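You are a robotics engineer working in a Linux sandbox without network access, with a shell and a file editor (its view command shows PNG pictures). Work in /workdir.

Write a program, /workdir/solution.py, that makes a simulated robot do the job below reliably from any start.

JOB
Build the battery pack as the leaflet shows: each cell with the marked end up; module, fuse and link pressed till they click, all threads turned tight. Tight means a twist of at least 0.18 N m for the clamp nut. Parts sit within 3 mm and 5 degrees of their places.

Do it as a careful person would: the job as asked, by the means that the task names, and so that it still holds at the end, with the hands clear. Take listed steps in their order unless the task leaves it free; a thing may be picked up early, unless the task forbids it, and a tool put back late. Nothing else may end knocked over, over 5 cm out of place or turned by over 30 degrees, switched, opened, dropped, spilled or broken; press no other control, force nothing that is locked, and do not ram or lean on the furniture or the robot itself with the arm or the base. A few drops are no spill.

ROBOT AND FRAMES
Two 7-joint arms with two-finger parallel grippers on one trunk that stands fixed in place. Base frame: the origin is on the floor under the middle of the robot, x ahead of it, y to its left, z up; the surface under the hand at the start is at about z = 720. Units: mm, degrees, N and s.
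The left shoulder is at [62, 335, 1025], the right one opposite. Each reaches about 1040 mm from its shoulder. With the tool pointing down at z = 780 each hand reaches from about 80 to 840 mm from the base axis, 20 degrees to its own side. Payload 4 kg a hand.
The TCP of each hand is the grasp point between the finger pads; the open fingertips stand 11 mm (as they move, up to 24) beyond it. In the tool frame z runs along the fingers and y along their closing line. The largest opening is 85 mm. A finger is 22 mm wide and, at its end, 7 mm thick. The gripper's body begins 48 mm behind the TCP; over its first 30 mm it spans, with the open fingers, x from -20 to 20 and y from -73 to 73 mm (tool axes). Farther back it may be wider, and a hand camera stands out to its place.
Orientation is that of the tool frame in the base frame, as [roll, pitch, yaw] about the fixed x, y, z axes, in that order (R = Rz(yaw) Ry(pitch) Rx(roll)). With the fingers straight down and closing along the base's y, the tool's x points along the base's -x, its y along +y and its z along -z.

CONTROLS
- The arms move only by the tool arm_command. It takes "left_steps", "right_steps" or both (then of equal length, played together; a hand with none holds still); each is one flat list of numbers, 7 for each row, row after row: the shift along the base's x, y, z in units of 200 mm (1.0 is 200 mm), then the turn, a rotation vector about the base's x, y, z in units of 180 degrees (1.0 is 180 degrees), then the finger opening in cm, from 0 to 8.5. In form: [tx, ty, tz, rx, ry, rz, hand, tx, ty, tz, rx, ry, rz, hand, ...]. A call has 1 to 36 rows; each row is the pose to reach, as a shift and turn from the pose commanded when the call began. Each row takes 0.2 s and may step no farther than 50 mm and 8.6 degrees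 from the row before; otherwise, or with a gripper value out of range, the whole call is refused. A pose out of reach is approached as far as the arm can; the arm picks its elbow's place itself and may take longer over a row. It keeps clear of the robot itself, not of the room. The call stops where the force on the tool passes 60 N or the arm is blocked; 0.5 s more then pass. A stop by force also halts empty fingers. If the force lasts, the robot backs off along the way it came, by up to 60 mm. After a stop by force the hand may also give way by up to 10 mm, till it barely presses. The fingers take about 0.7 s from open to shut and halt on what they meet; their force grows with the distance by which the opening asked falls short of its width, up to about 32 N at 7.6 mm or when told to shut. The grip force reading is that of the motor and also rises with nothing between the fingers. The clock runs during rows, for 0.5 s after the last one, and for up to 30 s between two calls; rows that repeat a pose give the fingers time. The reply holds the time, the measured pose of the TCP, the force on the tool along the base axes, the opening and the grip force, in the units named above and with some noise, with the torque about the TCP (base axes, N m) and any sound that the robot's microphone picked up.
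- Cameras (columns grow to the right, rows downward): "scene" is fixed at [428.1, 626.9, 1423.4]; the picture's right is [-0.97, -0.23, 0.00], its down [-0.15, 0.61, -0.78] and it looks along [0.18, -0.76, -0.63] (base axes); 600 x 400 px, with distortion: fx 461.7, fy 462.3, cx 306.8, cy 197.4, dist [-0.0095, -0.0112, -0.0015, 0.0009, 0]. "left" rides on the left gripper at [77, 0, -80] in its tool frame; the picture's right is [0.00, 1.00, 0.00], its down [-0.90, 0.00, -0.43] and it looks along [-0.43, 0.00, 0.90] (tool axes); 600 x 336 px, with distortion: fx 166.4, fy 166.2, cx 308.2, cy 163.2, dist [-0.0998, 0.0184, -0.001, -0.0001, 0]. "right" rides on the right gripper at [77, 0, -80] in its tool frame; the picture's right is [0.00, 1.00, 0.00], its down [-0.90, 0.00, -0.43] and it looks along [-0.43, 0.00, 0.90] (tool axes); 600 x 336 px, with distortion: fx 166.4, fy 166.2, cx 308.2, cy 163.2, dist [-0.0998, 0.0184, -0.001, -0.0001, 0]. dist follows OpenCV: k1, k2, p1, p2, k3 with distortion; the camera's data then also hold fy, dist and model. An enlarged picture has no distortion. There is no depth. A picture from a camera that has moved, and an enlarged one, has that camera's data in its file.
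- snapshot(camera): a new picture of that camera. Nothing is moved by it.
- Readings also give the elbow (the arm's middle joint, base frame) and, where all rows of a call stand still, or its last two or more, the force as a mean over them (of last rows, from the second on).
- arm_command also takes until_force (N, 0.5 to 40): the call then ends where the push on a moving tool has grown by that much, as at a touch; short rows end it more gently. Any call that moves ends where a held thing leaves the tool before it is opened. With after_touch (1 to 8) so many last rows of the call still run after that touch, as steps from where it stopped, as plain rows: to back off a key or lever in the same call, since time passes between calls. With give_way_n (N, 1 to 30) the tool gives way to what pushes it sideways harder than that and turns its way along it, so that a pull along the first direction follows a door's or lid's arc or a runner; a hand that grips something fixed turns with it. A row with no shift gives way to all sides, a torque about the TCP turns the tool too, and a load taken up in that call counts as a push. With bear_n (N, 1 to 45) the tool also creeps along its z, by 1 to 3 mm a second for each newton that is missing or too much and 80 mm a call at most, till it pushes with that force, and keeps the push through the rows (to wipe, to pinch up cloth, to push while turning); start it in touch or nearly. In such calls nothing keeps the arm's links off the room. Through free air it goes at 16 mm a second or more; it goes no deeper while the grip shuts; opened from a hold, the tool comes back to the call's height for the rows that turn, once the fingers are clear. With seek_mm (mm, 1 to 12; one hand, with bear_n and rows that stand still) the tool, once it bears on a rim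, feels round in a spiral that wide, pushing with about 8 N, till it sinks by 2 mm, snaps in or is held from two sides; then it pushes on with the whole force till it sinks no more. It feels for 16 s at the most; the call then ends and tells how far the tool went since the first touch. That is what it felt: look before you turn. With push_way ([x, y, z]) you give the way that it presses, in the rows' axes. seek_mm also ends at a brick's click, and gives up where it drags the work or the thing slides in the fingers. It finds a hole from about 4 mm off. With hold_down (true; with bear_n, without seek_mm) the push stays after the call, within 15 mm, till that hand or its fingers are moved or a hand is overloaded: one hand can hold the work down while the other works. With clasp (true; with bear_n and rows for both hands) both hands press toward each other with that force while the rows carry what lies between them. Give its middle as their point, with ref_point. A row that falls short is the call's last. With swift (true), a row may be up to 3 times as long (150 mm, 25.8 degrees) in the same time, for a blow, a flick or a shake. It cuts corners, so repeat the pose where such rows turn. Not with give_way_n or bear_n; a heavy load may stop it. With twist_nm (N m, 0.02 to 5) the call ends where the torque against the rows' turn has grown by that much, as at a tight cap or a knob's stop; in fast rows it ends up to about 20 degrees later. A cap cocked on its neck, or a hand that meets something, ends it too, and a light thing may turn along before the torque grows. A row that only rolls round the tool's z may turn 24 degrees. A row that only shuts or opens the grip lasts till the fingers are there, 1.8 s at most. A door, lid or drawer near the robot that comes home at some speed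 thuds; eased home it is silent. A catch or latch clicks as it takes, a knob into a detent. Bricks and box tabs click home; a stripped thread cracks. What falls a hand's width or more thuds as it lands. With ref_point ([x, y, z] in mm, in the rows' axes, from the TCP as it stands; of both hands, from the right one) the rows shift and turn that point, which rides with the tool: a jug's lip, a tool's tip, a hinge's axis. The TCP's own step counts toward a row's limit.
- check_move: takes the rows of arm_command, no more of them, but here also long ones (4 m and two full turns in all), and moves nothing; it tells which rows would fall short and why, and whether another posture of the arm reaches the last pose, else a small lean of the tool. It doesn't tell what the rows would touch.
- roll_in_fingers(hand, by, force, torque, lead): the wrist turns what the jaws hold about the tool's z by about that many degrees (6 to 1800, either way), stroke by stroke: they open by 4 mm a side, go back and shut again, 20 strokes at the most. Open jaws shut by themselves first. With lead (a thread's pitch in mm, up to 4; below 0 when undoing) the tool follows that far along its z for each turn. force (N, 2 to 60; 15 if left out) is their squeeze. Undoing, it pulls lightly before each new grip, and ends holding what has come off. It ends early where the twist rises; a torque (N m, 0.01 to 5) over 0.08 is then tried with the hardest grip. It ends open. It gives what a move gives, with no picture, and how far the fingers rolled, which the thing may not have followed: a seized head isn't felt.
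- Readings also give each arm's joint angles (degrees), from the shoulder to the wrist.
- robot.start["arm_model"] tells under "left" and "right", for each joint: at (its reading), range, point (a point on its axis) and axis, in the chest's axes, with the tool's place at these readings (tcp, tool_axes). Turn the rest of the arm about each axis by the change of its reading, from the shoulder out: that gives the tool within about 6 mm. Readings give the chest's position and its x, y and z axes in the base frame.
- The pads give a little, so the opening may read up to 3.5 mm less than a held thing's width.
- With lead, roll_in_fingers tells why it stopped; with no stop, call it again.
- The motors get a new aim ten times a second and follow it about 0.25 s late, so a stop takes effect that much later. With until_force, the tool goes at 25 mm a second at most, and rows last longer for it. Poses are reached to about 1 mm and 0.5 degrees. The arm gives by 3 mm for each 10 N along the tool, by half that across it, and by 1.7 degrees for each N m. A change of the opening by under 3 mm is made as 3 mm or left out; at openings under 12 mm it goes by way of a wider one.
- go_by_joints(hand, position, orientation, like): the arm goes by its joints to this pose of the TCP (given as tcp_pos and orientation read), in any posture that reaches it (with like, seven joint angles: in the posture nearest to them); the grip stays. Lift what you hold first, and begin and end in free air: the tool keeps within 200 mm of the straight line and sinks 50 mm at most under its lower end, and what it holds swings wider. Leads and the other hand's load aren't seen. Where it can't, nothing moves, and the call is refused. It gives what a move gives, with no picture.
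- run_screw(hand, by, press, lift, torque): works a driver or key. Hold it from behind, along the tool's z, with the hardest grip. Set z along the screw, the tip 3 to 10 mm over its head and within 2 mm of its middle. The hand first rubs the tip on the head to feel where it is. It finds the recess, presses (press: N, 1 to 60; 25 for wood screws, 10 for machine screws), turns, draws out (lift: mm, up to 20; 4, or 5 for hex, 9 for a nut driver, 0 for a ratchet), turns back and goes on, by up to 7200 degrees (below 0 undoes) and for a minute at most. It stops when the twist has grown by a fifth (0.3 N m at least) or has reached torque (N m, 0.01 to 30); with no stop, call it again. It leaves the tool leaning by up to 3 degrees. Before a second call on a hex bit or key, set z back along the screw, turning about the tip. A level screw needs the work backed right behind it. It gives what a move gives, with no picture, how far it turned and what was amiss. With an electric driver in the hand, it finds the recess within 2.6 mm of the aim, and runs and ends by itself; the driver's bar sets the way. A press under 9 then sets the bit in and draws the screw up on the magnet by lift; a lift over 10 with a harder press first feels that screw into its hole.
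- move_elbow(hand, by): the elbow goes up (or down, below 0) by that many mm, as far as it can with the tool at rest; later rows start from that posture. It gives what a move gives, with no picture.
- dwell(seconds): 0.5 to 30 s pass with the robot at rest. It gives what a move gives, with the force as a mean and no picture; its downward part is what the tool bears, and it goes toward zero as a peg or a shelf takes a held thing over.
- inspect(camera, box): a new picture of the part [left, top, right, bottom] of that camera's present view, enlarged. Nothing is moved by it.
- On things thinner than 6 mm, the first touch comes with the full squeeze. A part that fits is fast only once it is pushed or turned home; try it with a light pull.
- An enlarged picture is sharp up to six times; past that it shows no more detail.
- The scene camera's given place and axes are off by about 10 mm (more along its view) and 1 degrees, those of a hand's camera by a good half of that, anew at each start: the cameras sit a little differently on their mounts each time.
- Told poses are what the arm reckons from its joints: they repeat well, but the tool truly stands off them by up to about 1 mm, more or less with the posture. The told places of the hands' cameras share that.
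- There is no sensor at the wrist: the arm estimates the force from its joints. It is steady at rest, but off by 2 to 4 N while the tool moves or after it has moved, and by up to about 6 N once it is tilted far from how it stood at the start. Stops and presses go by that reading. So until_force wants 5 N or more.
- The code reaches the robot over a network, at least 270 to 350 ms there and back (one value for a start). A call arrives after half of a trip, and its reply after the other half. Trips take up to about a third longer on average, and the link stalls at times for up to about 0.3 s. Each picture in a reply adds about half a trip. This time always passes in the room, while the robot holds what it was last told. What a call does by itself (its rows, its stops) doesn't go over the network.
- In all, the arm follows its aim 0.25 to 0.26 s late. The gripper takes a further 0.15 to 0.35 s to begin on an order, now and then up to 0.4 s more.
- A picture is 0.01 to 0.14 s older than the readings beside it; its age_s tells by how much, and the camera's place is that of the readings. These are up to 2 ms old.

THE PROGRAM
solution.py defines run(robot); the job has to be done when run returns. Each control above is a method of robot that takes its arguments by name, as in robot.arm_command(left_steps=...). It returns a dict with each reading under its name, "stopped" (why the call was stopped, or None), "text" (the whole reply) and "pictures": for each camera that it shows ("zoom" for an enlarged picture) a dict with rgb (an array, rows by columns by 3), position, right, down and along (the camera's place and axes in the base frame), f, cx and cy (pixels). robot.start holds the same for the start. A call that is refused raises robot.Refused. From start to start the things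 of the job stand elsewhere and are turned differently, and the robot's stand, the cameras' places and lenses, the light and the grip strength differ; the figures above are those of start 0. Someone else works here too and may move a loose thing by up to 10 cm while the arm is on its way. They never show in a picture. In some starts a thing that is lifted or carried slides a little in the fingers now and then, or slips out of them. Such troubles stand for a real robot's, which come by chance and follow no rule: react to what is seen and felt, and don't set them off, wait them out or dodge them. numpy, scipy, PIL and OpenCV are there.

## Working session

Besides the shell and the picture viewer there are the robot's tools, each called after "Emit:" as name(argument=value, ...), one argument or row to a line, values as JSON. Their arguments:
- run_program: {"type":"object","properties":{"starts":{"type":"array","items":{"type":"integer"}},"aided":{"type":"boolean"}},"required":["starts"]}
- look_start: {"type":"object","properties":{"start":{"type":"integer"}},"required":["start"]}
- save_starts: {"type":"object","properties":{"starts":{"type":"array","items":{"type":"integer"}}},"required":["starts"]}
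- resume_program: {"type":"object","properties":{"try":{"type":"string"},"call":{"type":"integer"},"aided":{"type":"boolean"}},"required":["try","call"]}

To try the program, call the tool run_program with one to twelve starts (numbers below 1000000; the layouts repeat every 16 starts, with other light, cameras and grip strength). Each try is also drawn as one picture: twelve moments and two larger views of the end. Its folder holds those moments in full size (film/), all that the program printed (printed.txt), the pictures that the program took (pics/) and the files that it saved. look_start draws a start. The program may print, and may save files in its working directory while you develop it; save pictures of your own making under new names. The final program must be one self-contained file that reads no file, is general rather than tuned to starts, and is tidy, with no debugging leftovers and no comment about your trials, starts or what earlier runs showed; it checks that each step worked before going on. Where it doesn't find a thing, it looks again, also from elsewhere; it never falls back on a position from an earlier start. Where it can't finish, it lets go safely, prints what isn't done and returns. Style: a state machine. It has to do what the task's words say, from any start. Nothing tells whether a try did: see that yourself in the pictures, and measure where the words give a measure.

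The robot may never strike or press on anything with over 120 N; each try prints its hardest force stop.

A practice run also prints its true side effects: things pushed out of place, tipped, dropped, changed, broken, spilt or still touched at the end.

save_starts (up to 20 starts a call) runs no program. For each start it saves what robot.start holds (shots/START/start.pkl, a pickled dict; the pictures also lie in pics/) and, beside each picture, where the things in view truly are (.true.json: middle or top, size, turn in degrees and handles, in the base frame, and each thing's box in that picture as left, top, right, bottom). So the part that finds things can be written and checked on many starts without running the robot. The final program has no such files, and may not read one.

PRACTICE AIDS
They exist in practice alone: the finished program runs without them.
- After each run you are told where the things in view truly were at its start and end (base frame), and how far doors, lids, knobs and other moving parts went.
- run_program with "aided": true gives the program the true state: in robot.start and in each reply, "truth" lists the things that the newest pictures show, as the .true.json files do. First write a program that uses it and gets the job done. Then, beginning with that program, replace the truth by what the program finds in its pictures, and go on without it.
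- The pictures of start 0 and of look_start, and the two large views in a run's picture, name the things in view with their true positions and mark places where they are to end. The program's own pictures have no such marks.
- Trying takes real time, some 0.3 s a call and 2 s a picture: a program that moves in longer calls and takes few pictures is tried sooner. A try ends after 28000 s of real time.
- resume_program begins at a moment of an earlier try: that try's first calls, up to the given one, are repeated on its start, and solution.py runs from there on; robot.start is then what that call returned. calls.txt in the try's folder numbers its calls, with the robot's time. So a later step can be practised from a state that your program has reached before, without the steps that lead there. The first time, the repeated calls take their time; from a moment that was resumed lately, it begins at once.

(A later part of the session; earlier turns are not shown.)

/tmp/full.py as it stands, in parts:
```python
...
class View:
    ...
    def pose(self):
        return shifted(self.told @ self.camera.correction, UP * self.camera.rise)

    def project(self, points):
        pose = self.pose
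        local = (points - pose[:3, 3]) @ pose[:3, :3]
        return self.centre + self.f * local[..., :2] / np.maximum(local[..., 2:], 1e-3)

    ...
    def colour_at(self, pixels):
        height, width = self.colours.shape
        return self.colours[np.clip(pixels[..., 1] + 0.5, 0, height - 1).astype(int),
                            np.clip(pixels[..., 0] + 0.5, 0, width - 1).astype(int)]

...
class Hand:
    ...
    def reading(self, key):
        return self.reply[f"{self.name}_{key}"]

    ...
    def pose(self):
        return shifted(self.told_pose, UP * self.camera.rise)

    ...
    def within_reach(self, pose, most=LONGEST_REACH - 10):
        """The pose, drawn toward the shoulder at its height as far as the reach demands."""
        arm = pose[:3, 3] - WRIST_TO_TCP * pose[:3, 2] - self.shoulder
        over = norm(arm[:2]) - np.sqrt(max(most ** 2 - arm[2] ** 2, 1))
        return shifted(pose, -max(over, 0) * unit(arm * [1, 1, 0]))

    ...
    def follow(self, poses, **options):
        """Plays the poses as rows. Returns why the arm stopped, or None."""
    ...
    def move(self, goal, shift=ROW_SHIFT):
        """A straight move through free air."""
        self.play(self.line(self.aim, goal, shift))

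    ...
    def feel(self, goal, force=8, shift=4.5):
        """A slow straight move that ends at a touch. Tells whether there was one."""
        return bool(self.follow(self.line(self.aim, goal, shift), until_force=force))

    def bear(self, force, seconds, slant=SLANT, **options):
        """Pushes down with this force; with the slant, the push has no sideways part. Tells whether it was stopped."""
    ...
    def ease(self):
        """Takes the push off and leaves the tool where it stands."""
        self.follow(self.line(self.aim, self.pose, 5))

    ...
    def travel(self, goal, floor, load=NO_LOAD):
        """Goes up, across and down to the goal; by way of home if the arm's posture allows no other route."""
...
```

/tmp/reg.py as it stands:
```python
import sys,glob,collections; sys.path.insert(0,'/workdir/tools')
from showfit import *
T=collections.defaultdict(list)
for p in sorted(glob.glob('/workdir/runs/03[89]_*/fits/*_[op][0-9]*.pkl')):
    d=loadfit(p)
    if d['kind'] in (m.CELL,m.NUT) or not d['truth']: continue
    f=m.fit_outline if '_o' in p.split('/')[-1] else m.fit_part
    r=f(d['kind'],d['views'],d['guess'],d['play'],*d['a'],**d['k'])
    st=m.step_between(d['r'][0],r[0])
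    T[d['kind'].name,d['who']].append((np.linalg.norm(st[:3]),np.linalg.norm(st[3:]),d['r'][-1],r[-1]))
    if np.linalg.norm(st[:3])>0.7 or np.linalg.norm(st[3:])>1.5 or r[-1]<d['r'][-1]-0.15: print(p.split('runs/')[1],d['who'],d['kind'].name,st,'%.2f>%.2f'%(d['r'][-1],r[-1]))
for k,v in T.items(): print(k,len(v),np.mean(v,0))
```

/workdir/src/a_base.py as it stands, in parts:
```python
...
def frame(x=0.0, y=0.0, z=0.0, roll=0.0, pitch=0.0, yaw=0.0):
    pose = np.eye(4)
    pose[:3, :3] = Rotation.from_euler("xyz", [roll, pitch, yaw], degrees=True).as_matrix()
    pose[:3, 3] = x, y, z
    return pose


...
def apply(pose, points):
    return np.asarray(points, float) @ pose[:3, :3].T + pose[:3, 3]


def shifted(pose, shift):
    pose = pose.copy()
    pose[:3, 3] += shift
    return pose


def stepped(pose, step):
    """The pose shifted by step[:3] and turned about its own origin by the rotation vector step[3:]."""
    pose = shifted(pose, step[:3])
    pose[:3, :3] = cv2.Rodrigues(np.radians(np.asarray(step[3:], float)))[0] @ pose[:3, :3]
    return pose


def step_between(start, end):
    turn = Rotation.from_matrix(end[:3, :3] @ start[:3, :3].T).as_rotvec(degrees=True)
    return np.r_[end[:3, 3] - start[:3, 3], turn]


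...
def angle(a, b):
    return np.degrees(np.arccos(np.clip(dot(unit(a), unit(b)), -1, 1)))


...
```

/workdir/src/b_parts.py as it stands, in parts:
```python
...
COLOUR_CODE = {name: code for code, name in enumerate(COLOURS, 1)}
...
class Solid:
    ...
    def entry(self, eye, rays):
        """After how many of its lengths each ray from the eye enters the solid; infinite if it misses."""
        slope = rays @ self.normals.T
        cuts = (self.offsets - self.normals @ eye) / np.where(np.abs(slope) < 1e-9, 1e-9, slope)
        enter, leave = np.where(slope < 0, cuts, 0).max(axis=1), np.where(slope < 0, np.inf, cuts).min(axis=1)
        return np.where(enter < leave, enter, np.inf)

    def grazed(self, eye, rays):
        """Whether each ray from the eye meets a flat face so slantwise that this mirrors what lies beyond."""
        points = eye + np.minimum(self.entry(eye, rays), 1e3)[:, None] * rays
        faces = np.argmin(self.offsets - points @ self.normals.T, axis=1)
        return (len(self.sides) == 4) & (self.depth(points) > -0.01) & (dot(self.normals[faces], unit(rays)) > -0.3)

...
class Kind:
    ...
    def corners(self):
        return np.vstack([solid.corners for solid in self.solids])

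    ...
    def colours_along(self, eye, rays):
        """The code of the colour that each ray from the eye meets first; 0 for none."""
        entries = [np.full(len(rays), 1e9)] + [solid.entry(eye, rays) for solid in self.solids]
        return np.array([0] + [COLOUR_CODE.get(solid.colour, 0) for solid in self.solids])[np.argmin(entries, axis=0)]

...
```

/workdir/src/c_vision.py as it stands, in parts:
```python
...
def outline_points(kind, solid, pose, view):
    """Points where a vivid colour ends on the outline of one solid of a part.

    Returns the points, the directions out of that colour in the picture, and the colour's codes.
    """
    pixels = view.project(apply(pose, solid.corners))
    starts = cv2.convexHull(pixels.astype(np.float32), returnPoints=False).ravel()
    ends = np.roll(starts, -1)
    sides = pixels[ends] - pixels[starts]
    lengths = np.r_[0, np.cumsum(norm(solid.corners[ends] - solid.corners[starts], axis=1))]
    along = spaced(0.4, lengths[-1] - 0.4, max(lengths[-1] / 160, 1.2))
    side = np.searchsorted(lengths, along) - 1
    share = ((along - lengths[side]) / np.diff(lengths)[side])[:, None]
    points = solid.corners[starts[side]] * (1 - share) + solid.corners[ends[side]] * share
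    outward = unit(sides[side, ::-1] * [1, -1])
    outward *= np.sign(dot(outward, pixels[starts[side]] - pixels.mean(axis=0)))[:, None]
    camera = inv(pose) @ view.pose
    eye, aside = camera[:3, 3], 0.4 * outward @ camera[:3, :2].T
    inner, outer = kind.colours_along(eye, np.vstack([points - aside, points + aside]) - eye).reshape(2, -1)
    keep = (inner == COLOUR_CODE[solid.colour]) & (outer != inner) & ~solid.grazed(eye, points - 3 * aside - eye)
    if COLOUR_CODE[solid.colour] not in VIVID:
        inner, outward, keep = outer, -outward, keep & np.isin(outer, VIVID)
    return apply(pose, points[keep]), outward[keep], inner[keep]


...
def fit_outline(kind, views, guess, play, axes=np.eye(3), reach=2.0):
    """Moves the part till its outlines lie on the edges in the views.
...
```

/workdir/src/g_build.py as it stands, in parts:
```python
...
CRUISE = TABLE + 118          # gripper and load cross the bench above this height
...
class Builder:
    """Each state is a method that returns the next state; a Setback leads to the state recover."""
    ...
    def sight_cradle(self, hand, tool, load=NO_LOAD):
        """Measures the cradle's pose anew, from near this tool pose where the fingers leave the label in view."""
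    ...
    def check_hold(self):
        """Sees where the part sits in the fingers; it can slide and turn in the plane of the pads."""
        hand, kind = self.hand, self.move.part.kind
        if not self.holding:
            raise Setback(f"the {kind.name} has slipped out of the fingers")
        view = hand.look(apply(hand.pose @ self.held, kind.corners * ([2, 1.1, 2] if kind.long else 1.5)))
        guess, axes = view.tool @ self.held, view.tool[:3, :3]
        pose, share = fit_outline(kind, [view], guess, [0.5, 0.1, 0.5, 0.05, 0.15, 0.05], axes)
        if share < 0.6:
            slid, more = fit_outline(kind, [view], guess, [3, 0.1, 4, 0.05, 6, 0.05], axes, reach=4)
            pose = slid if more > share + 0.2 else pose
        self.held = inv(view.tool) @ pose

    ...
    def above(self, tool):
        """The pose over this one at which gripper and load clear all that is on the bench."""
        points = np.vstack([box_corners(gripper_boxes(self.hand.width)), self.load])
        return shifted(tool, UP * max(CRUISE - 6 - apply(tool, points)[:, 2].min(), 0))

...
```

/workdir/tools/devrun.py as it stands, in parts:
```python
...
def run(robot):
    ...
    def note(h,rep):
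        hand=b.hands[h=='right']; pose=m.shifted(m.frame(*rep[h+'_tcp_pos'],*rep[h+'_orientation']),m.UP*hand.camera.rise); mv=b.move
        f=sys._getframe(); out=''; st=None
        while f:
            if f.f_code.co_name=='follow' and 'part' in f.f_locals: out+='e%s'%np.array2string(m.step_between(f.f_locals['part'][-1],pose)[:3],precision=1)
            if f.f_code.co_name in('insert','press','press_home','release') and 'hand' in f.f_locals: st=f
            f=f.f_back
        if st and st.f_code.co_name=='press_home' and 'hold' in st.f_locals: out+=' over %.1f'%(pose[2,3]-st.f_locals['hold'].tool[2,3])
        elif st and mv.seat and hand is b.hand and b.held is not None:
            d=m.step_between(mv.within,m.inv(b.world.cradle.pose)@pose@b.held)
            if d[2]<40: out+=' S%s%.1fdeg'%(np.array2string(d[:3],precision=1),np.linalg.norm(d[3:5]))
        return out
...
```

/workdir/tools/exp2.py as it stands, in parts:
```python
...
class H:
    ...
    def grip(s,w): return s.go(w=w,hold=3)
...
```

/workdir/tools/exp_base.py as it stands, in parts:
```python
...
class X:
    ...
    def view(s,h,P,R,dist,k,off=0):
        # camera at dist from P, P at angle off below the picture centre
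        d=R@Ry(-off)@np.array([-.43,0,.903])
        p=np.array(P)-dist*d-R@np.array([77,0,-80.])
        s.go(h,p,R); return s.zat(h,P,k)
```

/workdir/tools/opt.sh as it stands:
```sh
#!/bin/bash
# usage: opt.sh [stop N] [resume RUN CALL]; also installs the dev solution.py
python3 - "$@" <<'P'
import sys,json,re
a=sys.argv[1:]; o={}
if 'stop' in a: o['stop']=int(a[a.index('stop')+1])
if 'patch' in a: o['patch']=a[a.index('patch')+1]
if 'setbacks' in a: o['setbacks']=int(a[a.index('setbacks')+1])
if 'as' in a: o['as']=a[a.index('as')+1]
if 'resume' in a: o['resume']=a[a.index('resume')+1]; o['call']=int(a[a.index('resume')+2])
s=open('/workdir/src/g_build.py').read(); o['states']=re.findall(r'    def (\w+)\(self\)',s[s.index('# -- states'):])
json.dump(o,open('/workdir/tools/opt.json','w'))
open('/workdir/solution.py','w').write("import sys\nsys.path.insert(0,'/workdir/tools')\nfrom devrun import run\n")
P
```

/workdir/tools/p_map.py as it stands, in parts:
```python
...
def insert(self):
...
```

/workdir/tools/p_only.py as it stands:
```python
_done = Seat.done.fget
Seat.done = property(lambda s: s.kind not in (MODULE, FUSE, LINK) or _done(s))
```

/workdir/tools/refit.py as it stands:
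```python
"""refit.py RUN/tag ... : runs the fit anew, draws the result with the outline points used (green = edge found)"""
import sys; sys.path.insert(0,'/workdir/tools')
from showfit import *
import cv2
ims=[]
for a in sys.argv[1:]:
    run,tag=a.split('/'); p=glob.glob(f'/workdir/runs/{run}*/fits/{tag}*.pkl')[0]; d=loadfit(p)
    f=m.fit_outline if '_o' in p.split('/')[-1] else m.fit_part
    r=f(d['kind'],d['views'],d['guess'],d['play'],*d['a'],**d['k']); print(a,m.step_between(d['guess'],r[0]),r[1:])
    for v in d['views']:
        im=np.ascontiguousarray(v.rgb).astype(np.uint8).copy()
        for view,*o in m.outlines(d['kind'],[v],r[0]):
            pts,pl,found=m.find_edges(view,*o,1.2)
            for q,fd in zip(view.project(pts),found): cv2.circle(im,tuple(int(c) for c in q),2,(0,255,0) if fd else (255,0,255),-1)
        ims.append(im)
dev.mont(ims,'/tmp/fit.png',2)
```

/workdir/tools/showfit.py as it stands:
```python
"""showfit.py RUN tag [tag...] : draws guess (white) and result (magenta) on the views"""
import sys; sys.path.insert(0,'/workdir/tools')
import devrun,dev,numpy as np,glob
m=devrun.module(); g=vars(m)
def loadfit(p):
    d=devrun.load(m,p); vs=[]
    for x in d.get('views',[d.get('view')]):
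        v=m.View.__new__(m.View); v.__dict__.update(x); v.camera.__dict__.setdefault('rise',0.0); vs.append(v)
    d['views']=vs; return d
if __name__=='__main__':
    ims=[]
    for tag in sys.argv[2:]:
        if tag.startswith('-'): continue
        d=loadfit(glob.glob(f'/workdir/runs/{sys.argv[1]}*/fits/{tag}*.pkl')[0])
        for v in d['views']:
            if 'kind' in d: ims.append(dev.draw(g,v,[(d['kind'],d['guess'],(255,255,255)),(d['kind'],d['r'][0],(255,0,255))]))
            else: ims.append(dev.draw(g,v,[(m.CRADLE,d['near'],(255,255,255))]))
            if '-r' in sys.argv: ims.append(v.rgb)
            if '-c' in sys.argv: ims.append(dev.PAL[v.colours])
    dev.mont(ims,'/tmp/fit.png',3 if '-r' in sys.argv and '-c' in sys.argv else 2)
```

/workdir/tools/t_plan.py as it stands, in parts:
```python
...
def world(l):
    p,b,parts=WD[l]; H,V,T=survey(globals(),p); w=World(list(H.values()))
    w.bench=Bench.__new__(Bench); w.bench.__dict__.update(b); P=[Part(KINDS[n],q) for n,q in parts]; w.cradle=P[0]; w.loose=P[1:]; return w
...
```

View /tmp/fit.png

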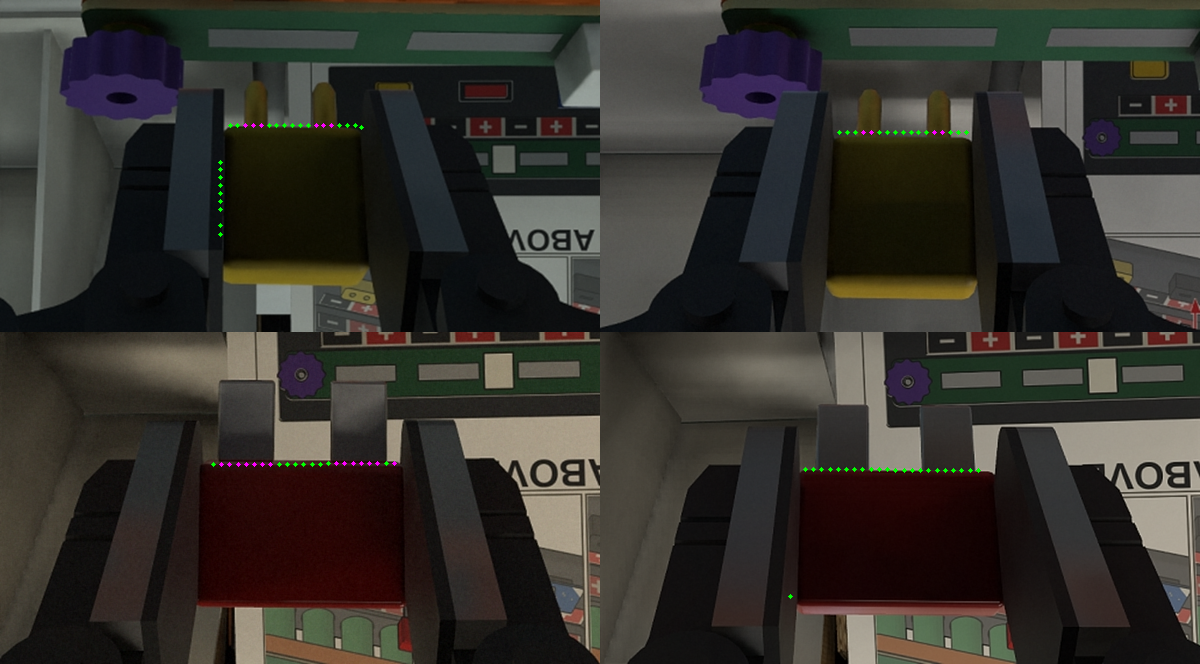

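```bash
cd /workdir; python3 - <<'E'
p='src/c_vision.py'; s=open(p).read()
s=s.replace('''    keep = (inner == COLOUR_CODE[solid.colour]) & (outer != inner) & ~solid.grazed(eye, points - 3 * aside - eye)
''','''    within = points - 3 * aside
    mirrored = solid.grazed(eye, within - eye) & (view.colour_at(view.project(apply(pose, within))) != inner)
    keep = (inner == COLOUR_CODE[solid.colour]) & (outer != inner) & ~mirrored
''')
open(p,'w').write(s)
p='src/b_parts.py'; s=open(p).read()
s=s.replace('''        """The code of the colour that each ray from the eye meets first; 0 for none."""
        entries = [np.full(len(rays), 1e9)] + [solid.entry(eye, rays) for solid in self.solids]
        return np.array([0] + [COLOUR_CODE.get(solid.colour, 0) for solid in self.solids])[np.argmin(entries, axis=0)]''',
'''        """The code of the colour that each ray from the eye meets first; 0 for none. Pins mirror their body."""
        entries = [np.full(len(rays), 1e9)] + [solid.entry(eye, rays) for solid in self.solids]
        codes = [COLOUR_CODE.get(self.colour if self.pins else solid.colour, 0) for solid in self.solids]
        return np.array([0] + codes)[np.argmin(entries, axis=0)]''')
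open(p,'w').write(s)
E
tools/py /tmp/reg.py | cut -c1-150 | grep -v 'clamp\|module'
```

```text
038_start406/fits/1029_p29.pkl confirm fuse [ 0.95 -0.05 -0.   -0.    0.   -0.25] 0.49>0.64
038_start406/fits/1112_p30.pkl confirm fuse [ 0.75 -0.03 -0.01  0.    0.   -0.74] 0.47>0.58
038_start406/fits/1196_p31.pkl confirm fuse [ 0.81  0.05  0.01  0.   -0.   -0.15] 0.51>0.64
038_start406/fits/1279_p32.pkl confirm fuse [-3.69  0.   -0.   -0.    0.    0.51] 0.55>0.62
038_start406/fits/319_p11.pkl confirm contact strip [ 0.74  0.65 -0.83  5.45 -2.48  1.77] 0.12>0.10
038_start406/fits/403_p12.pkl confirm contact strip [ 2.79  2.22  0.12 -0.64  1.31 -0.5 ] 0.38>0.43
038_start406/fits/945_p28.pkl confirm fuse [-3.17 -0.   -0.    0.    0.   -0.66] 0.49>0.62
038_start407/fits/736_o41.pkl check_hold fuse [-1.8   0.21  0.6   1.24 10.57  0.01] 1.00>1.00
039_start420/fits/178_o4.pkl check_hold fuse [ 1.02 -0.01 -0.91  0.12  9.52  0.03] 0.98>0.93
039_start425/fits/219_o4.pkl stands_at fuse [ 0.57  5.3  -0.05 -0.6   0.07 -0.47] 0.15>0.36
039_start425/fits/225_o5.pkl stands_at fuse [ 4.75  0.04  1.63 -0.31  0.69 -0.36] 0.00>0.10
('contact strip', 'confirm') 25 [0.2  0.32 0.66 0.66]
('contact strip', 'check_hold') 15 [0.   0.   0.76 0.76]
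('contact strip', 'stands_at') 9 [0.   0.   0.92 0.92]
('fuse', 'confirm') 52 [0.28 0.17 0.84 0.85]
('link', 'confirm') 21 [0.04 0.21 0.84 0.86]
('fuse', 'check_hold') 28 [0.24 0.78 0.77 0.88]
('link', 'check_hold') 9 [0.02 0.   0.73 0.78]
('fuse', 'stands_at') 17 [0.62 0.15 0.08 0.1 ]
('link', 'stands_at') 5 [0.02 0.   0.38 0.4 ]
```

```bash
cd /workdir; cat > /tmp/reg2.py <<'E'
import sys,glob,collections; sys.path.insert(0,'/workdir/tools')
from showfit import *
for p in sorted(glob.glob('/workdir/runs/0[23][789]_*/fits/*_o[0-9]*.pkl')):
    d=loadfit(p)
    if d['kind'] not in (m.FUSE,m.LINK) or not d['truth'] or d['who']!='check_hold' or d['play'][4]>1 or '027_' in p: continue
    k,v,g=d['kind'],d['views'],d['guess']; ax=d['a'][0]
    p1,s1=m.fit_outline(k,v,g,d['play'],ax); p2,s2=m.fit_outline(k,v,g,[3,0.1,4,0.05,6,0.05],ax,reach=4)
    print(p.split('runs/')[1].replace('start','').replace('fits/','')[:-4],k.name,'%.2f>%.2f %.2f'%(d['r'][1],s1,s2),'tilts %.1f %.1f true %d'%(m.angle(p1[:3,2],m.UP),m.angle(p2[:3,2],m.UP),d['truth']['tilt']))
E
tools/py /tmp/reg2.py
```

```text
038_403/709_o33 fuse 0.96>0.94 0.97 tilts 0.1 0.1 true 0
038_403/737_o34 link 0.83>0.83 0.77 tilts 90.2 91.7 true 90
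038_403/755_o35 link 0.62>0.73 0.77 tilts 0.3 1.9 true 0
038_406/755_o32 fuse 0.55>1.00 1.00 tilts 0.2 7.3 true 0
038_406/766_o34 fuse 0.98>0.98 0.98 tilts 3.4 4.4 true 10
038_407/736_o40 fuse 0.55>1.00 1.00 tilts 0.1 0.1 true 1
038_407/751_o42 fuse 1.00>1.00 1.00 tilts 0.1 0.3 true 10
038_407/762_o43 fuse 1.00>1.00 1.00 tilts 1.7 1.7 true 9
038_414/1010_o41 link 0.78>0.91 0.91 tilts 0.1 1.5 true 1
038_414/1020_o42 link 0.86>0.84 0.94 tilts 2.3 4.3 true 2
038_414/943_o38 fuse 0.84>0.96 0.88 tilts 90.3 86.5 true 90
038_414/962_o39 fuse 0.98>1.00 1.00 tilts 0.2 1.8 true 1
038_414/993_o40 link 0.81>0.81 0.77 tilts 90.4 90.4 true 90
039_419/163_o2 fuse 0.98>0.97 0.94 tilts 0.2 1.4 true 0
039_419/233_o4 link 0.50>0.50 0.50 tilts 90.1 89.7 true 90
039_419/248_o6 link 0.85>0.97 0.97 tilts 0.2 1.7 true 0
039_420/163_o2 fuse 0.98>1.00 1.00 tilts 90.0 86.3 true 90
039_420/178_o3 fuse 0.45>0.90 0.93 tilts 0.2 8.5 true 1
039_420/318_o7 fuse 0.42>0.45 0.78 tilts 89.9 93.1 true 90
039_420/333_o9 fuse 0.46>0.82 0.88 tilts 0.4 7.7 true 1
039_420/472_o13 fuse 0.51>0.73 0.93 tilts 89.8 97.5 true 112
039_420/487_o15 fuse 0.46>1.00 0.97 tilts 0.2 8.8 true 1
039_422/271_o3 fuse 0.62>0.97 0.97 tilts 0.3 0.4 true 0
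039_422/328_o4 link 0.86>0.97 0.97 tilts 0.2 1.9 true 0
039_423/184_o3 fuse 0.00>0.00 0.91 tilts 0.2 8.9 true 3
039_423/345_o9 fuse 0.70>0.97 0.94 tilts 0.3 1.2 true 22
039_425/162_o2 fuse 0.98>1.00 1.00 tilts 90.1 86.2 true 90
039_425/177_o3 fuse 0.61>0.63 0.95 tilts 0.2 8.4 true 1
```

```bash
cd /workdir; python3 tools/refit.py 039_start423/184_o3 039_start423/184_o4 039_start425/177_o3 039_start420/318_o7 039_start419/233_o4 039_start420/178_o4
```

```text
039_start423/184_o3 [ 0.29 -0.02  0.09 -0.01 -0.   -0.01] (0.0,)
039_start423/184_o4 [ 5.01 -0.27 -0.29 -0.44 -8.66 -0.  ] (np.float64(0.9137931034482759),)
039_start425/177_o3 [ 0.03 -0.   -0.3   0.    0.   -0.  ] (np.float64(0.6296296296296297),)
039_start420/318_o7 [ 0.01  0.73 -1.3   0.01  0.    0.  ] (np.float64(0.45),)
039_start419/233_o4 [ 0.02 -0.01 -0.03 -0.   -0.   -0.  ] (np.float64(0.5),)
039_start420/178_o4 [ 2.95 -0.03 -1.85  0.11  8.64  0.03] (np.float64(0.925),)
```

View /tmp/fit.png

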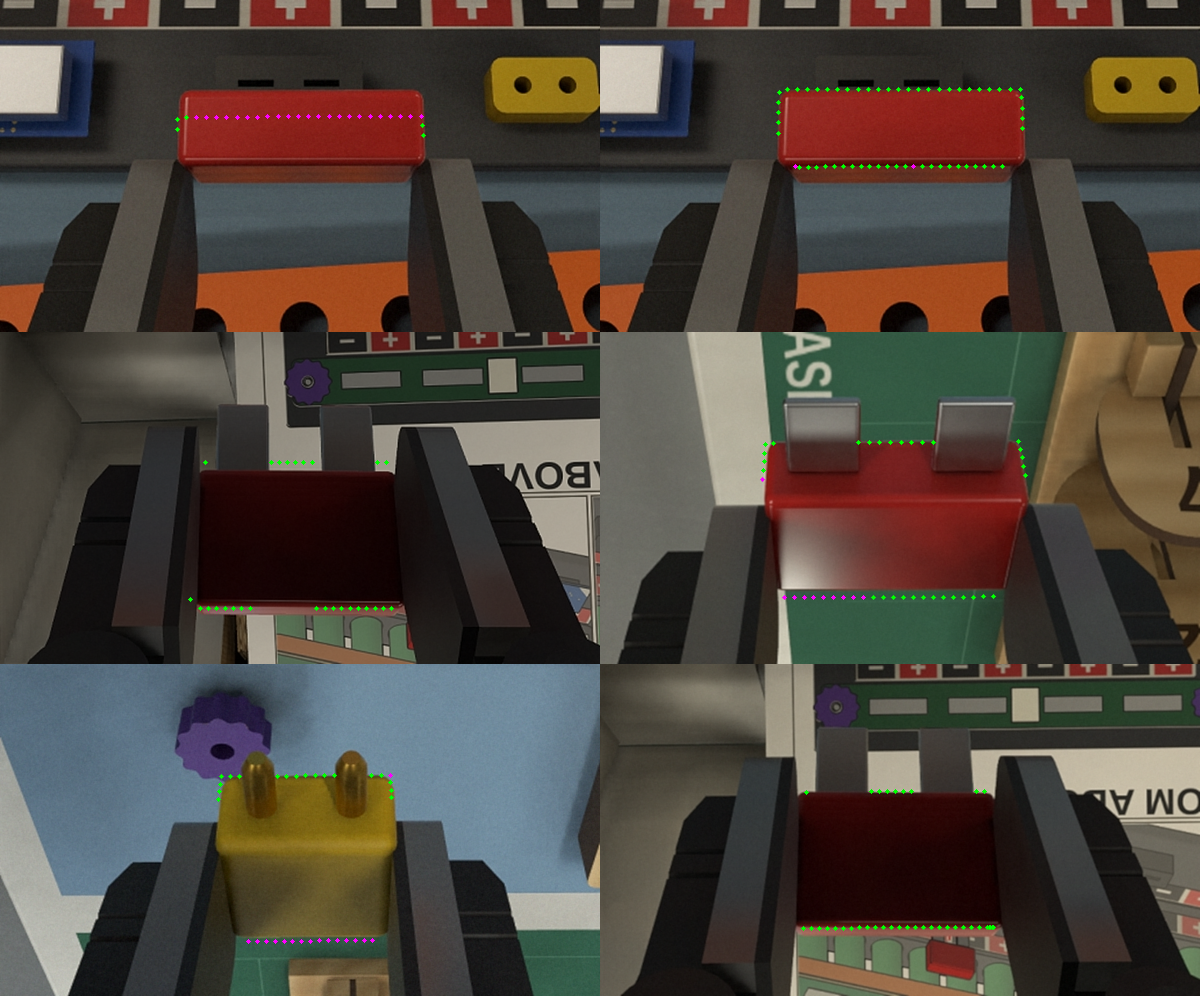

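```bash
cd /workdir; python3 - <<'E'
p='src/g_build.py'; s=open(p).read()
s=s.replace('''fit_outline(kind, [view], guess, [3, 0.1, 4, 0.05, 6, 0.05], axes, reach=4)''','''fit_outline(kind, [view], guess, [3, 0.1, 4, 0.05, 1 if kind.pins else 6, 0.05], axes, 4)''')
open(p,'w').write(s)
p='tools/devrun.py'; s=open(p).read()
s=s.replace("""out+=' S%s%.1fdeg'%(np.array2string(d[:3],precision=1),np.linalg.norm(d[3:5]))""","""out+=' S%s%.1fdeg,y%.1f'%(np.array2string(d[:3],precision=1),np.linalg.norm(d[3:5]),d[5])""")
open(p,'w').write(s)
E
cat > tools/p_map.py <<'E'
exec(open('/workdir/tools/p_only.py').read())
def sway(self, force, pivot, steps):
    way = -UP
    rows=[]
    for st in steps:
        c=frame(*pivot); rows+=[stepped(c,st)@inv(c)@self.aim]*2
    self.follow(rows+[self.aim]*3, bear_n=force, push_way=way.tolist())
    self.aim = shifted(self.aim, way * (self.aim[2, 3] - self.pose[2, 3] + self.reading("force")[2] / STIFFNESS))
Hand.sway=sway
def insert(self):
    hand, cradle, seat = self.hand, self.world.cradle, self.move.seat
    for rep in range(3 if seat.kind is MODULE else 1):
        self.sight_cradle(hand, self.above(cradle.pose @ self.move.within @ inv(self.held)), self.load)
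        self.check_hold()
        tool = cradle.pose @ self.move.within @ inv(self.held)
        def height(): return hand.pose[2, 3] - tool[2, 3]
        hand.travel(hand.within_reach(self.above(tool), LONGEST_REACH), CRUISE - 8, self.load)
        hand.move(shifted(tool, UP * max(seat.entry + 12, min(height(), 55))), 20)
        hand.clicked = False
        out=[]
        def note(w): out.append('%s %.1f%s'%(w,height(),'*'*hand.clicked))
        hand.feel(shifted(tool, UP * (seat.entry + 2.5)))
        hand.feel(shifted(tool, -UP*2), force=7, shift=1.5); note('touch(yaw%.1f)'%step_between(tool,hand.pose)[5])
        hand.bear(8,1.6,slant=0); note('bear')
        def piv(): return apply(hand.pose@self.held,(0,0,seat.kind.corners[:,2].min()))
        def w(i,a): return [np.eye(6)[i]*a*s for s in (1,-1,1,-1)]
        moves=[('yaw',w(5,1.5)),('tilt',w(3,1.5)+w(4,1.5)),('side',w(0,1)+w(1,1))]
        moves=moves[rep:]+moves[:rep]
        for nm,st in moves:
            if height()>2.5: hand.sway(8,piv(),st); note(nm)
        if height()>max(seat.entry-2.5,2.5):
            hand.bear(9,0.4,slant=0,seek_mm=2.5); note('seek%s'%np.round((hand.pose-tool)[:2,3],1))
            for nm,st in moves:
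                if height()>2.5: hand.sway(8,piv(),st); note(nm)
        LOG('MAP',seat.name,'lean',self.move.place.grip.lean,'; '.join(out))
        hand.ease()
        if hand.clicked or rep==2 or seat.kind is not MODULE: break
        hand.move(shifted(hand.aim,UP*25),3)
    out=[]
    for f in (13,18,23,28):
        if not hand.clicked and (height()<seat.entry-1.5):
            hand.bear(f,2); out.append('%d:%.1f%s'%(f,height(),'*'*hand.clicked))
    LOG('MAP press',' '.join(out))
    hand.ease()
    return self.release
insert.__name__='insert'
Builder.insert=insert
E
tools/opt.sh patch p_map.py setbacks 1
```

```text
(no output)
```

Emit:
run_program(
  starts=[419,420,423,425,430,416],
  aided=true,
)

```text
start 419: the program ran to its end; ended at 484 s after 235 calls; force stops 0; side effects: none; picture: runs/040_start419/film.png
truly, at the start (base frame, mm): pack cradle middle [667.0, -119.0, 765.0], turned -94.0 degrees; pack cell middle [515.0, 191.0, 752.0], turned 98.0 degrees; pack cell middle [720.0, 233.0, 752.0], turned 165.0 degrees; pack cell middle [615.0, 173.0, 758.0], turned -90.0 degrees; pack cell middle [665.0, 173.0, 758.0], turned -90.0 degrees; pack cell middle [560.0, 204.0, 752.0], turned -67.0 degrees; pack cell middle [665.0, 127.0, 758.0], turned -90.0 degrees; pack cell middle [599.0, 39.0, 752.0], turned 169.0 degrees; pack cell middle [729.0, 66.0, 752.0], turned -22.0 degrees; cell clamp middle [585.0, -100.0, 726.0], turned -90.0 degrees; contact strip middle [514.0, -54.0, 738.0], turned 77.0 degrees; clamp nut middle [538.0, -366.0, 727.0], turned 120.0 degrees; clamp nut middle [732.0, -376.0, 727.0], turned 13.0 degrees; guard module middle [517.0, -296.0, 729.0], turned -166.0 degrees; pack fuse middle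 [580.0, -299.0, 724.0], turned 38.0 degrees; arming link middle [715.0, -488.0, 726.0], turned 43.0 degrees
truly, at the end (base frame, mm): pack cradle middle [652.0, -96.0, 765.0], turned -99.0 degrees; pack cell middle [515.0, 191.0, 752.0], turned 98.0 degrees; pack cell middle [720.0, 233.0, 752.0], turned 165.0 degrees; pack cell middle [615.0, 173.0, 758.0], turned -90.0 degrees; pack cell middle [665.0, 173.0, 758.0], turned -90.0 degrees; pack cell middle [560.0, 204.0, 752.0], turned -67.0 degrees; pack cell middle [665.0, 127.0, 758.0], turned -90.0 degrees; pack cell middle [599.0, 39.0, 752.0], turned 169.0 degrees; pack cell middle [729.0, 66.0, 752.0], turned -22.0 degrees; cell clamp middle [564.0, -103.0, 726.0], turned -99.0 degrees; contact strip middle [514.0, -54.0, 738.0], turned 77.0 degrees; clamp nut middle [538.0, -366.0, 727.0], turned 120.0 degrees; clamp nut middle [732.0, -376.0, 727.0], turned 13.0 degrees; guard module middle [634.0, -33.0, 743.0], turned -99.0 degrees; pack fuse middle [623.0, -104.0, 749.0], turned 81.0 degrees; arming link middle [613.0, -166.0, 750.0], turned 81.0 degrees
The battery pack is built.

start 420: the program ran to its end; ended at 638 s after 287 calls; force stops 0; side effects: none; picture: runs/040_start420/film.png
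truly, at the start (base frame, mm): pack cradle middle [745.0, -1.0, 765.0], turned -91.0 degrees; pack cell middle [540.0, 303.0, 752.0], turned 74.0 degrees; pack cell middle [771.0, 337.0, 752.0], turned -174.0 degrees; pack cell middle [585.0, 274.0, 752.0], turned -71.0 degrees; pack cell middle [710.0, 276.0, 758.0], turned -89.0 degrees; pack cell middle [549.0, 175.0, 752.0], turned 116.0 degrees; pack cell middle [711.0, 230.0, 758.0], turned -89.0 degrees; pack cell middle [608.0, 182.0, 752.0], turned 132.0 degrees; pack cell middle [774.0, 187.0, 752.0], turned -109.0 degrees; cell clamp middle [638.0, -4.0, 726.0], turned -89.0 degrees; contact strip middle [579.0, -6.0, 738.0], turned -111.0 degrees; clamp nut middle [592.0, -296.0, 727.0], turned 87.0 degrees; clamp nut middle [608.0, -234.0, 727.0], turned 50.0 degrees; guard module middle [735.0, -429.0, 729.0], turned -82.0 degrees; pack fuse middle [551.0, -205.0, 724.0], turned 128.0 degrees; arming link middle [701.0, -427.0, 726.0], turned 91.0 degrees
truly, at the end (base frame, mm): pack cradle middle [724.0, 0.0, 765.0], turned -90.0 degrees; pack cell middle [540.0, 303.0, 752.0], turned 74.0 degrees; pack cell middle [771.0, 337.0, 752.0], turned -174.0 degrees; pack cell middle [585.0, 274.0, 752.0], turned -71.0 degrees; pack cell middle [710.0, 276.0, 758.0], turned -89.0 degrees; pack cell middle [549.0, 175.0, 752.0], turned 116.0 degrees; pack cell middle [711.0, 230.0, 758.0], turned -89.0 degrees; pack cell middle [608.0, 182.0, 752.0], turned 132.0 degrees; pack cell middle [774.0, 187.0, 752.0], turned -109.0 degrees; cell clamp middle [638.0, -4.0, 726.0], turned -89.0 degrees; contact strip middle [579.0, -6.0, 738.0], turned -111.0 degrees; clamp nut middle [592.0, -296.0, 727.0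], turned 87.0 degrees; clamp nut middle [608.0, -234.0, 727.0], turned 50.0 degrees; guard module middle [697.0, 60.0, 742.0], turned -90.0 degrees; pack fuse middle [697.0, -12.0, 749.0], turned 90.0 degrees; arming link middle [697.0, -75.0, 750.0], turned 90.0 degrees
The battery pack is built.

start 423: the program ran to its end; ended at 567 s after 255 calls; force stops 0; side effects: none; picture: runs/040_start423/film.png
truly, at the start (base frame, mm): pack cradle middle [744.0, -9.0, 765.0], turned -94.0 degrees; pack cell middle [596.0, 329.0, 752.0], turned 41.0 degrees; pack cell middle [770.0, 339.0, 752.0], turned -51.0 degrees; pack cell middle [563.0, 245.0, 752.0], turned -36.0 degrees; pack cell middle [714.0, 275.0, 758.0], turned -87.0 degrees; pack cell middle [666.0, 226.0, 758.0], turned -87.0 degrees; pack cell middle [716.0, 229.0, 758.0], turned -87.0 degrees; pack cell middle [604.0, 199.0, 752.0], turned 72.0 degrees; pack cell middle [779.0, 168.0, 752.0], turned 29.0 degrees; cell clamp middle [659.0, -32.0, 726.0], turned -90.0 degrees; contact strip middle [570.0, 32.0, 739.0], turned -73.0 degrees; clamp nut middle [646.0, -351.0, 727.0], turned 134.0 degrees; clamp nut middle [623.0, -259.0, 727.0], turned 149.0 degrees; guard module middle [622.0, -197.0, 729.0], turned 3.0 degrees; pack fuse middle [553.0, -219.0, 724.0], turned -42.0 degrees; arming link middle [597.0, -120.0, 726.0], turned 55.0 degrees
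truly, at the end (base frame, mm): pack cradle middle [728.0, 7.0, 765.0], turned -95.0 degrees; pack cell middle [596.0, 329.0, 752.0], turned 41.0 degrees; pack cell middle [770.0, 339.0, 752.0], turned -51.0 degrees; pack cell middle [563.0, 245.0, 752.0], turned -36.0 degrees; pack cell middle [714.0, 275.0, 758.0], turned -87.0 degrees; pack cell middle [666.0, 226.0, 758.0], turned -87.0 degrees; pack cell middle [716.0, 229.0, 758.0], turned -87.0 degrees; pack cell middle [604.0, 199.0, 752.0], turned 72.0 degrees; pack cell middle [779.0, 168.0, 752.0], turned 29.0 degrees; cell clamp middle [659.0, -32.0, 726.0], turned -90.0 degrees; contact strip middle [570.0, 32.0, 739.0], turned -73.0 degrees; clamp nut middle [646.0, -351.0, 727.0], turned 134.0 degrees; clamp nut middle [623.0, -259.0, 727.0], turned 149.0 degrees; guard module middle [706.0, 69.0, 743.0], turned -95.0 degrees; pack fuse middle [700.0, -2.0, 750.0], turned 85.0 degrees; arming link middle [695.0, -65.0, 750.0], turned 85.0 degrees
The battery pack is built.

start 425: the program ran to its end; ended at 608 s after 267 calls; force stops 0; side effects: none; picture: runs/040_start425/film.png
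truly, at the start (base frame, mm): pack cradle middle [690.0, -20.0, 765.0], turned -95.0 degrees; pack cell middle [506.0, 336.0, 752.0], turned -53.0 degrees; pack cell middle [704.0, 365.0, 752.0], turned 160.0 degrees; pack cell middle [491.0, 243.0, 752.0], turned -175.0 degrees; pack cell middle [665.0, 273.0, 758.0], turned -90.0 degrees; pack cell middle [615.0, 227.0, 758.0], turned -90.0 degrees; pack cell middle [665.0, 227.0, 758.0], turned -90.0 degrees; pack cell middle [530.0, 180.0, 752.0], turned 128.0 degrees; pack cell middle [675.0, 143.0, 752.0], turned 54.0 degrees; cell clamp middle [597.0, 15.0, 726.0], turned -92.0 degrees; contact strip middle [501.0, -39.0, 737.0], turned -82.0 degrees; clamp nut middle [614.0, -183.0, 727.0], turned 79.0 degrees; clamp nut middle [544.0, -283.0, 727.0], turned -96.0 degrees; guard module middle [708.0, -376.0, 729.0], turned -153.0 degrees; pack fuse middle [600.0, -257.0, 724.0], turned 46.0 degrees; arming link middle [725.0, -188.0, 726.0], turned 154.0 degrees
truly, at the end (base frame, mm): pack cradle middle [678.0, 8.0, 765.0], turned -94.0 degrees; pack cell middle [506.0, 336.0, 752.0], turned -53.0 degrees; pack cell middle [704.0, 365.0, 752.0], turned 160.0 degrees; pack cell middle [491.0, 243.0, 752.0], turned -175.0 degrees; pack cell middle [665.0, 273.0, 758.0], turned -90.0 degrees; pack cell middle [615.0, 227.0, 758.0], turned -90.0 degrees; pack cell middle [665.0, 227.0, 758.0], turned -90.0 degrees; pack cell middle [530.0, 180.0, 752.0], turned 128.0 degrees; pack cell middle [675.0, 143.0, 752.0], turned 54.0 degrees; cell clamp middle [597.0, 15.0, 726.0], turned -92.0 degrees; contact strip middle [501.0, -39.0, 737.0], turned -82.0 degrees; clamp nut middle [614.0, -183.0, 727.0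], turned 79.0 degrees; clamp nut middle [544.0, -283.0, 727.0], turned -96.0 degrees; guard module middle [655.0, 70.0, 742.0], turned -95.0 degrees; pack fuse middle [650.0, -2.0, 749.0], turned 85.0 degrees; arming link middle [645.0, -65.0, 750.0], turned 85.0 degrees
The battery pack is built.

start 430: the program ran to its end; ended at 577 s after 262 calls; force stops 0; side effects: none; picture: runs/040_start430/film.png
truly, at the start (base frame, mm): pack cradle middle [690.0, 0.0, 765.0], turned -90.0 degrees; pack cell middle [489.0, 292.0, 752.0], turned 118.0 degrees; pack cell middle [713.0, 323.0, 752.0], turned -15.0 degrees; pack cell middle [497.0, 250.0, 752.0], turned -68.0 degrees; pack cell middle [665.0, 273.0, 758.0], turned -90.0 degrees; pack cell middle [510.0, 202.0, 752.0], turned -23.0 degrees; pack cell middle [665.0, 227.0, 758.0], turned -90.0 degrees; pack cell middle [527.0, 155.0, 752.0], turned -132.0 degrees; pack cell middle [717.0, 183.0, 752.0], turned 36.0 degrees; cell clamp middle [597.0, 19.0, 726.0], turned -94.0 degrees; contact strip middle [504.0, -16.0, 738.0], turned -89.0 degrees; clamp nut middle [738.0, -162.0, 727.0], turned 2.0 degrees; clamp nut middle [700.0, -406.0, 727.0], turned 102.0 degrees; guard module middle [601.0, -265.0, 729.0], turned -34.0 degrees; pack fuse middle [723.0, -259.0, 724.0], turned -101.0 degrees; arming link middle [518.0, -172.0, 726.0], turned -44.0 degrees
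truly, at the end (base frame, mm): pack cradle middle [681.0, 13.0, 765.0], turned -94.0 degrees; pack cell middle [489.0, 292.0, 752.0], turned 118.0 degrees; pack cell middle [713.0, 323.0, 752.0], turned -15.0 degrees; pack cell middle [497.0, 250.0, 752.0], turned -68.0 degrees; pack cell middle [665.0, 273.0, 758.0], turned -90.0 degrees; pack cell middle [510.0, 202.0, 752.0], turned -23.0 degrees; pack cell middle [665.0, 227.0, 758.0], turned -90.0 degrees; pack cell middle [527.0, 155.0, 752.0], turned -132.0 degrees; pack cell middle [717.0, 183.0, 752.0], turned 36.0 degrees; cell clamp middle [597.0, 19.0, 726.0], turned -94.0 degrees; contact strip middle [504.0, -16.0, 738.0], turned -89.0 degrees; clamp nut middle [738.0, -162.0, 727.0], turned 2.0 degrees; clamp nut middle [700.0, -406.0, 727.0], turned 102.0 degrees; guard module middle [659.0, 75.0, 742.0], turned -94.0 degrees; pack fuse middle [653.0, 4.0, 749.0], turned 86.0 degrees; arming link middle [648.0, -59.0, 750.0], turned 85.0 degrees
The battery pack is built.

start 416: the program ran to its end; ended at 492 s after 256 calls; force stops 0; side effects: none; picture: runs/040_start416/film.png
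truly, at the start (base frame, mm): pack cradle middle [727.0, -100.0, 765.0], turned -95.0 degrees; pack cell middle [618.0, 236.0, 752.0], turned 120.0 degrees; pack cell middle [771.0, 178.0, 752.0], turned -130.0 degrees; pack cell middle [546.0, 215.0, 752.0], turned -146.0 degrees; pack cell middle [715.0, 173.0, 758.0], turned -90.0 degrees; pack cell middle [613.0, 99.0, 752.0], turned 98.0 degrees; pack cell middle [715.0, 127.0, 758.0], turned -90.0 degrees; pack cell middle [588.0, 152.0, 752.0], turned -79.0 degrees; pack cell middle [772.0, 80.0, 752.0], turned 18.0 degrees; cell clamp middle [635.0, -100.0, 726.0], turned -90.0 degrees; contact strip middle [593.0, -80.0, 733.0], turned 90.0 degrees; clamp nut middle [545.0, -262.0, 727.0], turned -126.0 degrees; clamp nut middle [649.0, -423.0, 727.0], turned -107.0 degrees; guard module middle [774.0, -475.0, 729.0], turned 175.0 degrees; pack fuse middle [648.0, -316.0, 724.0], turned 73.0 degrees; arming link middle [578.0, -448.0, 726.0], turned 50.0 degrees
truly, at the end (base frame, mm): pack cradle middle [720.0, -71.0, 765.0], turned -95.0 degrees; pack cell middle [618.0, 236.0, 752.0], turned 120.0 degrees; pack cell middle [771.0, 178.0, 752.0], turned -130.0 degrees; pack cell middle [546.0, 215.0, 752.0], turned -146.0 degrees; pack cell middle [715.0, 173.0, 758.0], turned -90.0 degrees; pack cell middle [613.0, 99.0, 752.0], turned 98.0 degrees; pack cell middle [715.0, 127.0, 758.0], turned -90.0 degrees; pack cell middle [588.0, 152.0, 752.0], turned -79.0 degrees; pack cell middle [772.0, 80.0, 752.0], turned 18.0 degrees; cell clamp middle [635.0, -100.0, 726.0], turned -90.0 degrees; contact strip middle [593.0, -80.0, 733.0], turned 90.0 degrees; clamp nut middle [545.0, -262.0,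 727.0], turned -126.0 degrees; clamp nut middle [649.0, -423.0, 727.0], turned -107.0 degrees; guard module middle [699.0, -9.0, 742.0], turned -96.0 degrees; pack fuse middle [692.0, -81.0, 749.0], turned 85.0 degrees; arming link middle [686.0, -143.0, 750.0], turned 85.0 degrees
The battery pack is built.
```

```bash
cd /workdir; for f in runs/040_*/log.txt; do echo == $f; grep -h '^MAP' $f | sed 's/guard module/mod/' | cut -c1-250; done
```

```text
== runs/040_start416/log.txt
MAP mod lean -15 touch(yaw0.0) 5.7; bear 5.4; yaw 5.0; tilt 4.1; side 4.0
MAP mod lean -15 touch(yaw-0.3) 5.6; bear 4.8; tilt 3.9; side 3.8; yaw 3.6
MAP mod lean -15 touch(yaw-0.1) 6.0; bear 5.9; side 5.2; yaw 4.6; tilt 3.9
MAP press 13:3.7 18:0.3*
MAP fuse lean -55 touch(yaw-0.1) 8.4; bear 8.1; yaw 6.4; tilt 1.7
MAP press 13:1.4 18:1.2 23:1.0 28:-2.4
MAP link lean -55 touch(yaw0.1) 1.1; bear 1.0
MAP press 13:-0.2*
== runs/040_start419/log.txt
MAP mod lean 15 touch(yaw0.3) 5.2; bear 5.2; yaw 4.9; tilt 4.3; side 4.2; seek[-1.  -1.1] 2.8; yaw 2.7; tilt 2.1
MAP mod lean 15 touch(yaw0.1) 5.6; bear 5.5; tilt 4.3; side 4.2; yaw 4.1
MAP mod lean 15 touch(yaw0.0) 5.2; bear 5.2; side 5.1; yaw 4.9; tilt 4.1
MAP press 13:1.0*
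MAP fuse lean -45 touch(yaw-0.2) 8.2; bear 8.3; yaw 7.3; tilt 5.2; side 5.2
MAP press 13:5.0 18:4.6 23:3.4 28:-0.8*
MAP link lean -55 touch(yaw-0.0) 0.8; bear 0.7
MAP press 13:0.2 18:-0.6*
== runs/040_start420/log.txt
MAP mod lean -15 touch(yaw-0.4) 5.5; bear 5.5; yaw 5.0; tilt 4.8; side 4.7; seek[-3.4 -1.5] 3.1; yaw 2.9; tilt 2.7; side 3.0
MAP mod lean -15 touch(yaw-0.2) 5.0; bear 5.0; tilt 4.5; side 4.5; yaw 4.4; seek[-0.1 -2.3] 2.7; tilt 2.4
MAP mod lean -15 touch(yaw0.1) 7.4; bear 7.4; side 7.3; yaw 7.1; tilt 6.3; seek[-0.5 -1.7] 4.8; side 4.8; yaw 4.7; tilt 4.5
MAP press 13:4.6 18:4.5 23:3.9 28:3.3
MAP fuse lean -55 touch(yaw-0.0) 9.0; bear 8.8; yaw 8.2; tilt 5.5; side 5.5
MAP press 13:5.2 18:4.9 23:3.7 28:3.3
MAP link lean -55 touch(yaw0.1) 0.6; bear 0.5
MAP press 13:-0.9*
== runs/040_start423/log.txt
MAP mod lean 30 touch(yaw0.2) 6.3; bear 6.1; yaw 5.7; tilt 5.3; side 5.2; seek[-3.3 -0.1] 4.9; yaw 4.8; tilt 4.4; side 4.4
MAP mod lean 30 touch(yaw-0.1) 6.4; bear 6.1; tilt 5.3; side 5.4; yaw 5.3; seek[ 0.2 -2. ] 4.5; tilt 4.1; side 4.1; yaw 4.1
MAP mod lean 30 touch(yaw-0.1) 6.8; bear 6.5; side 6.4; yaw 6.1; tilt 5.7; seek[ 0.1 -2.5] 5.0; side 4.9; yaw 4.7; tilt 4.3
MAP press 13:4.0 18:3.9 23:3.6 28:0.4*
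MAP fuse lean 45 touch(yaw0.1) 8.6; bear 6.5; yaw 6.0; tilt 3.9; side 3.8
MAP press 13:1.4*
MAP link lean -55 touch(yaw-0.1) 1.3; bear 1.2
MAP press 13:0.6 18:0.2 23:-0.4*
== runs/040_start425/log.txt
MAP mod lean -15 touch(yaw0.1) 6.0; bear 5.9; yaw 5.5; tilt 5.1; side 5.1; seek[-1.1 -1.4] 4.1; yaw 3.9; tilt 3.6; side 3.5
MAP mod lean -15 touch(yaw0.3) 6.0; bear 5.9; tilt 5.0; side 4.9; yaw 4.6; seek[-1.  -0.6] 3.6; tilt 3.1; side 3.1; yaw 3.1
MAP mod lean -15 touch(yaw-0.1) 6.2; bear 5.9; side 5.8; yaw 5.7; tilt 4.6; seek[ 0.1 -1.5] 3.2; side 3.2; yaw 3.4; tilt 3.1
MAP press 13:3.0 18:2.9 23:2.8 28:-0.7*
MAP fuse lean -55 touch(yaw-0.1) 11.2; bear 11.3; yaw 11.1; tilt 11.0; side 11.0; seek[-1.8 -0.1] 5.5; yaw 5.1; tilt 3.5; side 3.4
MAP press 13:3.0 18:-0.5*
MAP link lean -55 touch(yaw-0.1) 1.3; bear 1.2
MAP press 13:0.7 18:0.3 23:-0.5*
== runs/040_start430/log.txt
MAP mod lean -15 touch(yaw0.1) 7.2; bear 7.0; yaw 6.2; tilt 5.4; side 5.4; seek[-1.6 -1.5] 3.8; yaw 3.6; tilt 3.6; side 3.5
MAP mod lean -15 touch(yaw-0.1) 7.5; bear 7.3; tilt 7.4; side 7.4; yaw 7.4; seek[-0.6 -0.9] 4.3; tilt 3.8; side 3.8; yaw 3.5
MAP mod lean -15 touch(yaw-0.0) 7.3; bear 7.2; side 6.9; yaw 6.9; tilt 6.7; seek[ 1.8 -1.4] 3.6; side 3.5; yaw 3.2; tilt 3.0
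MAP press 13:3.0 18:-0.4*
MAP fuse lean -55 touch(yaw-0.1) 6.4; bear 6.0; yaw 5.5; tilt 4.1; side 4.1
MAP press 13:3.7 18:-0.2*
MAP link lean -55 touch(yaw0.1) 1.0; bear 1.0
MAP press 13:0.7 18:0.4 23:0.0 28:-1.0*
```

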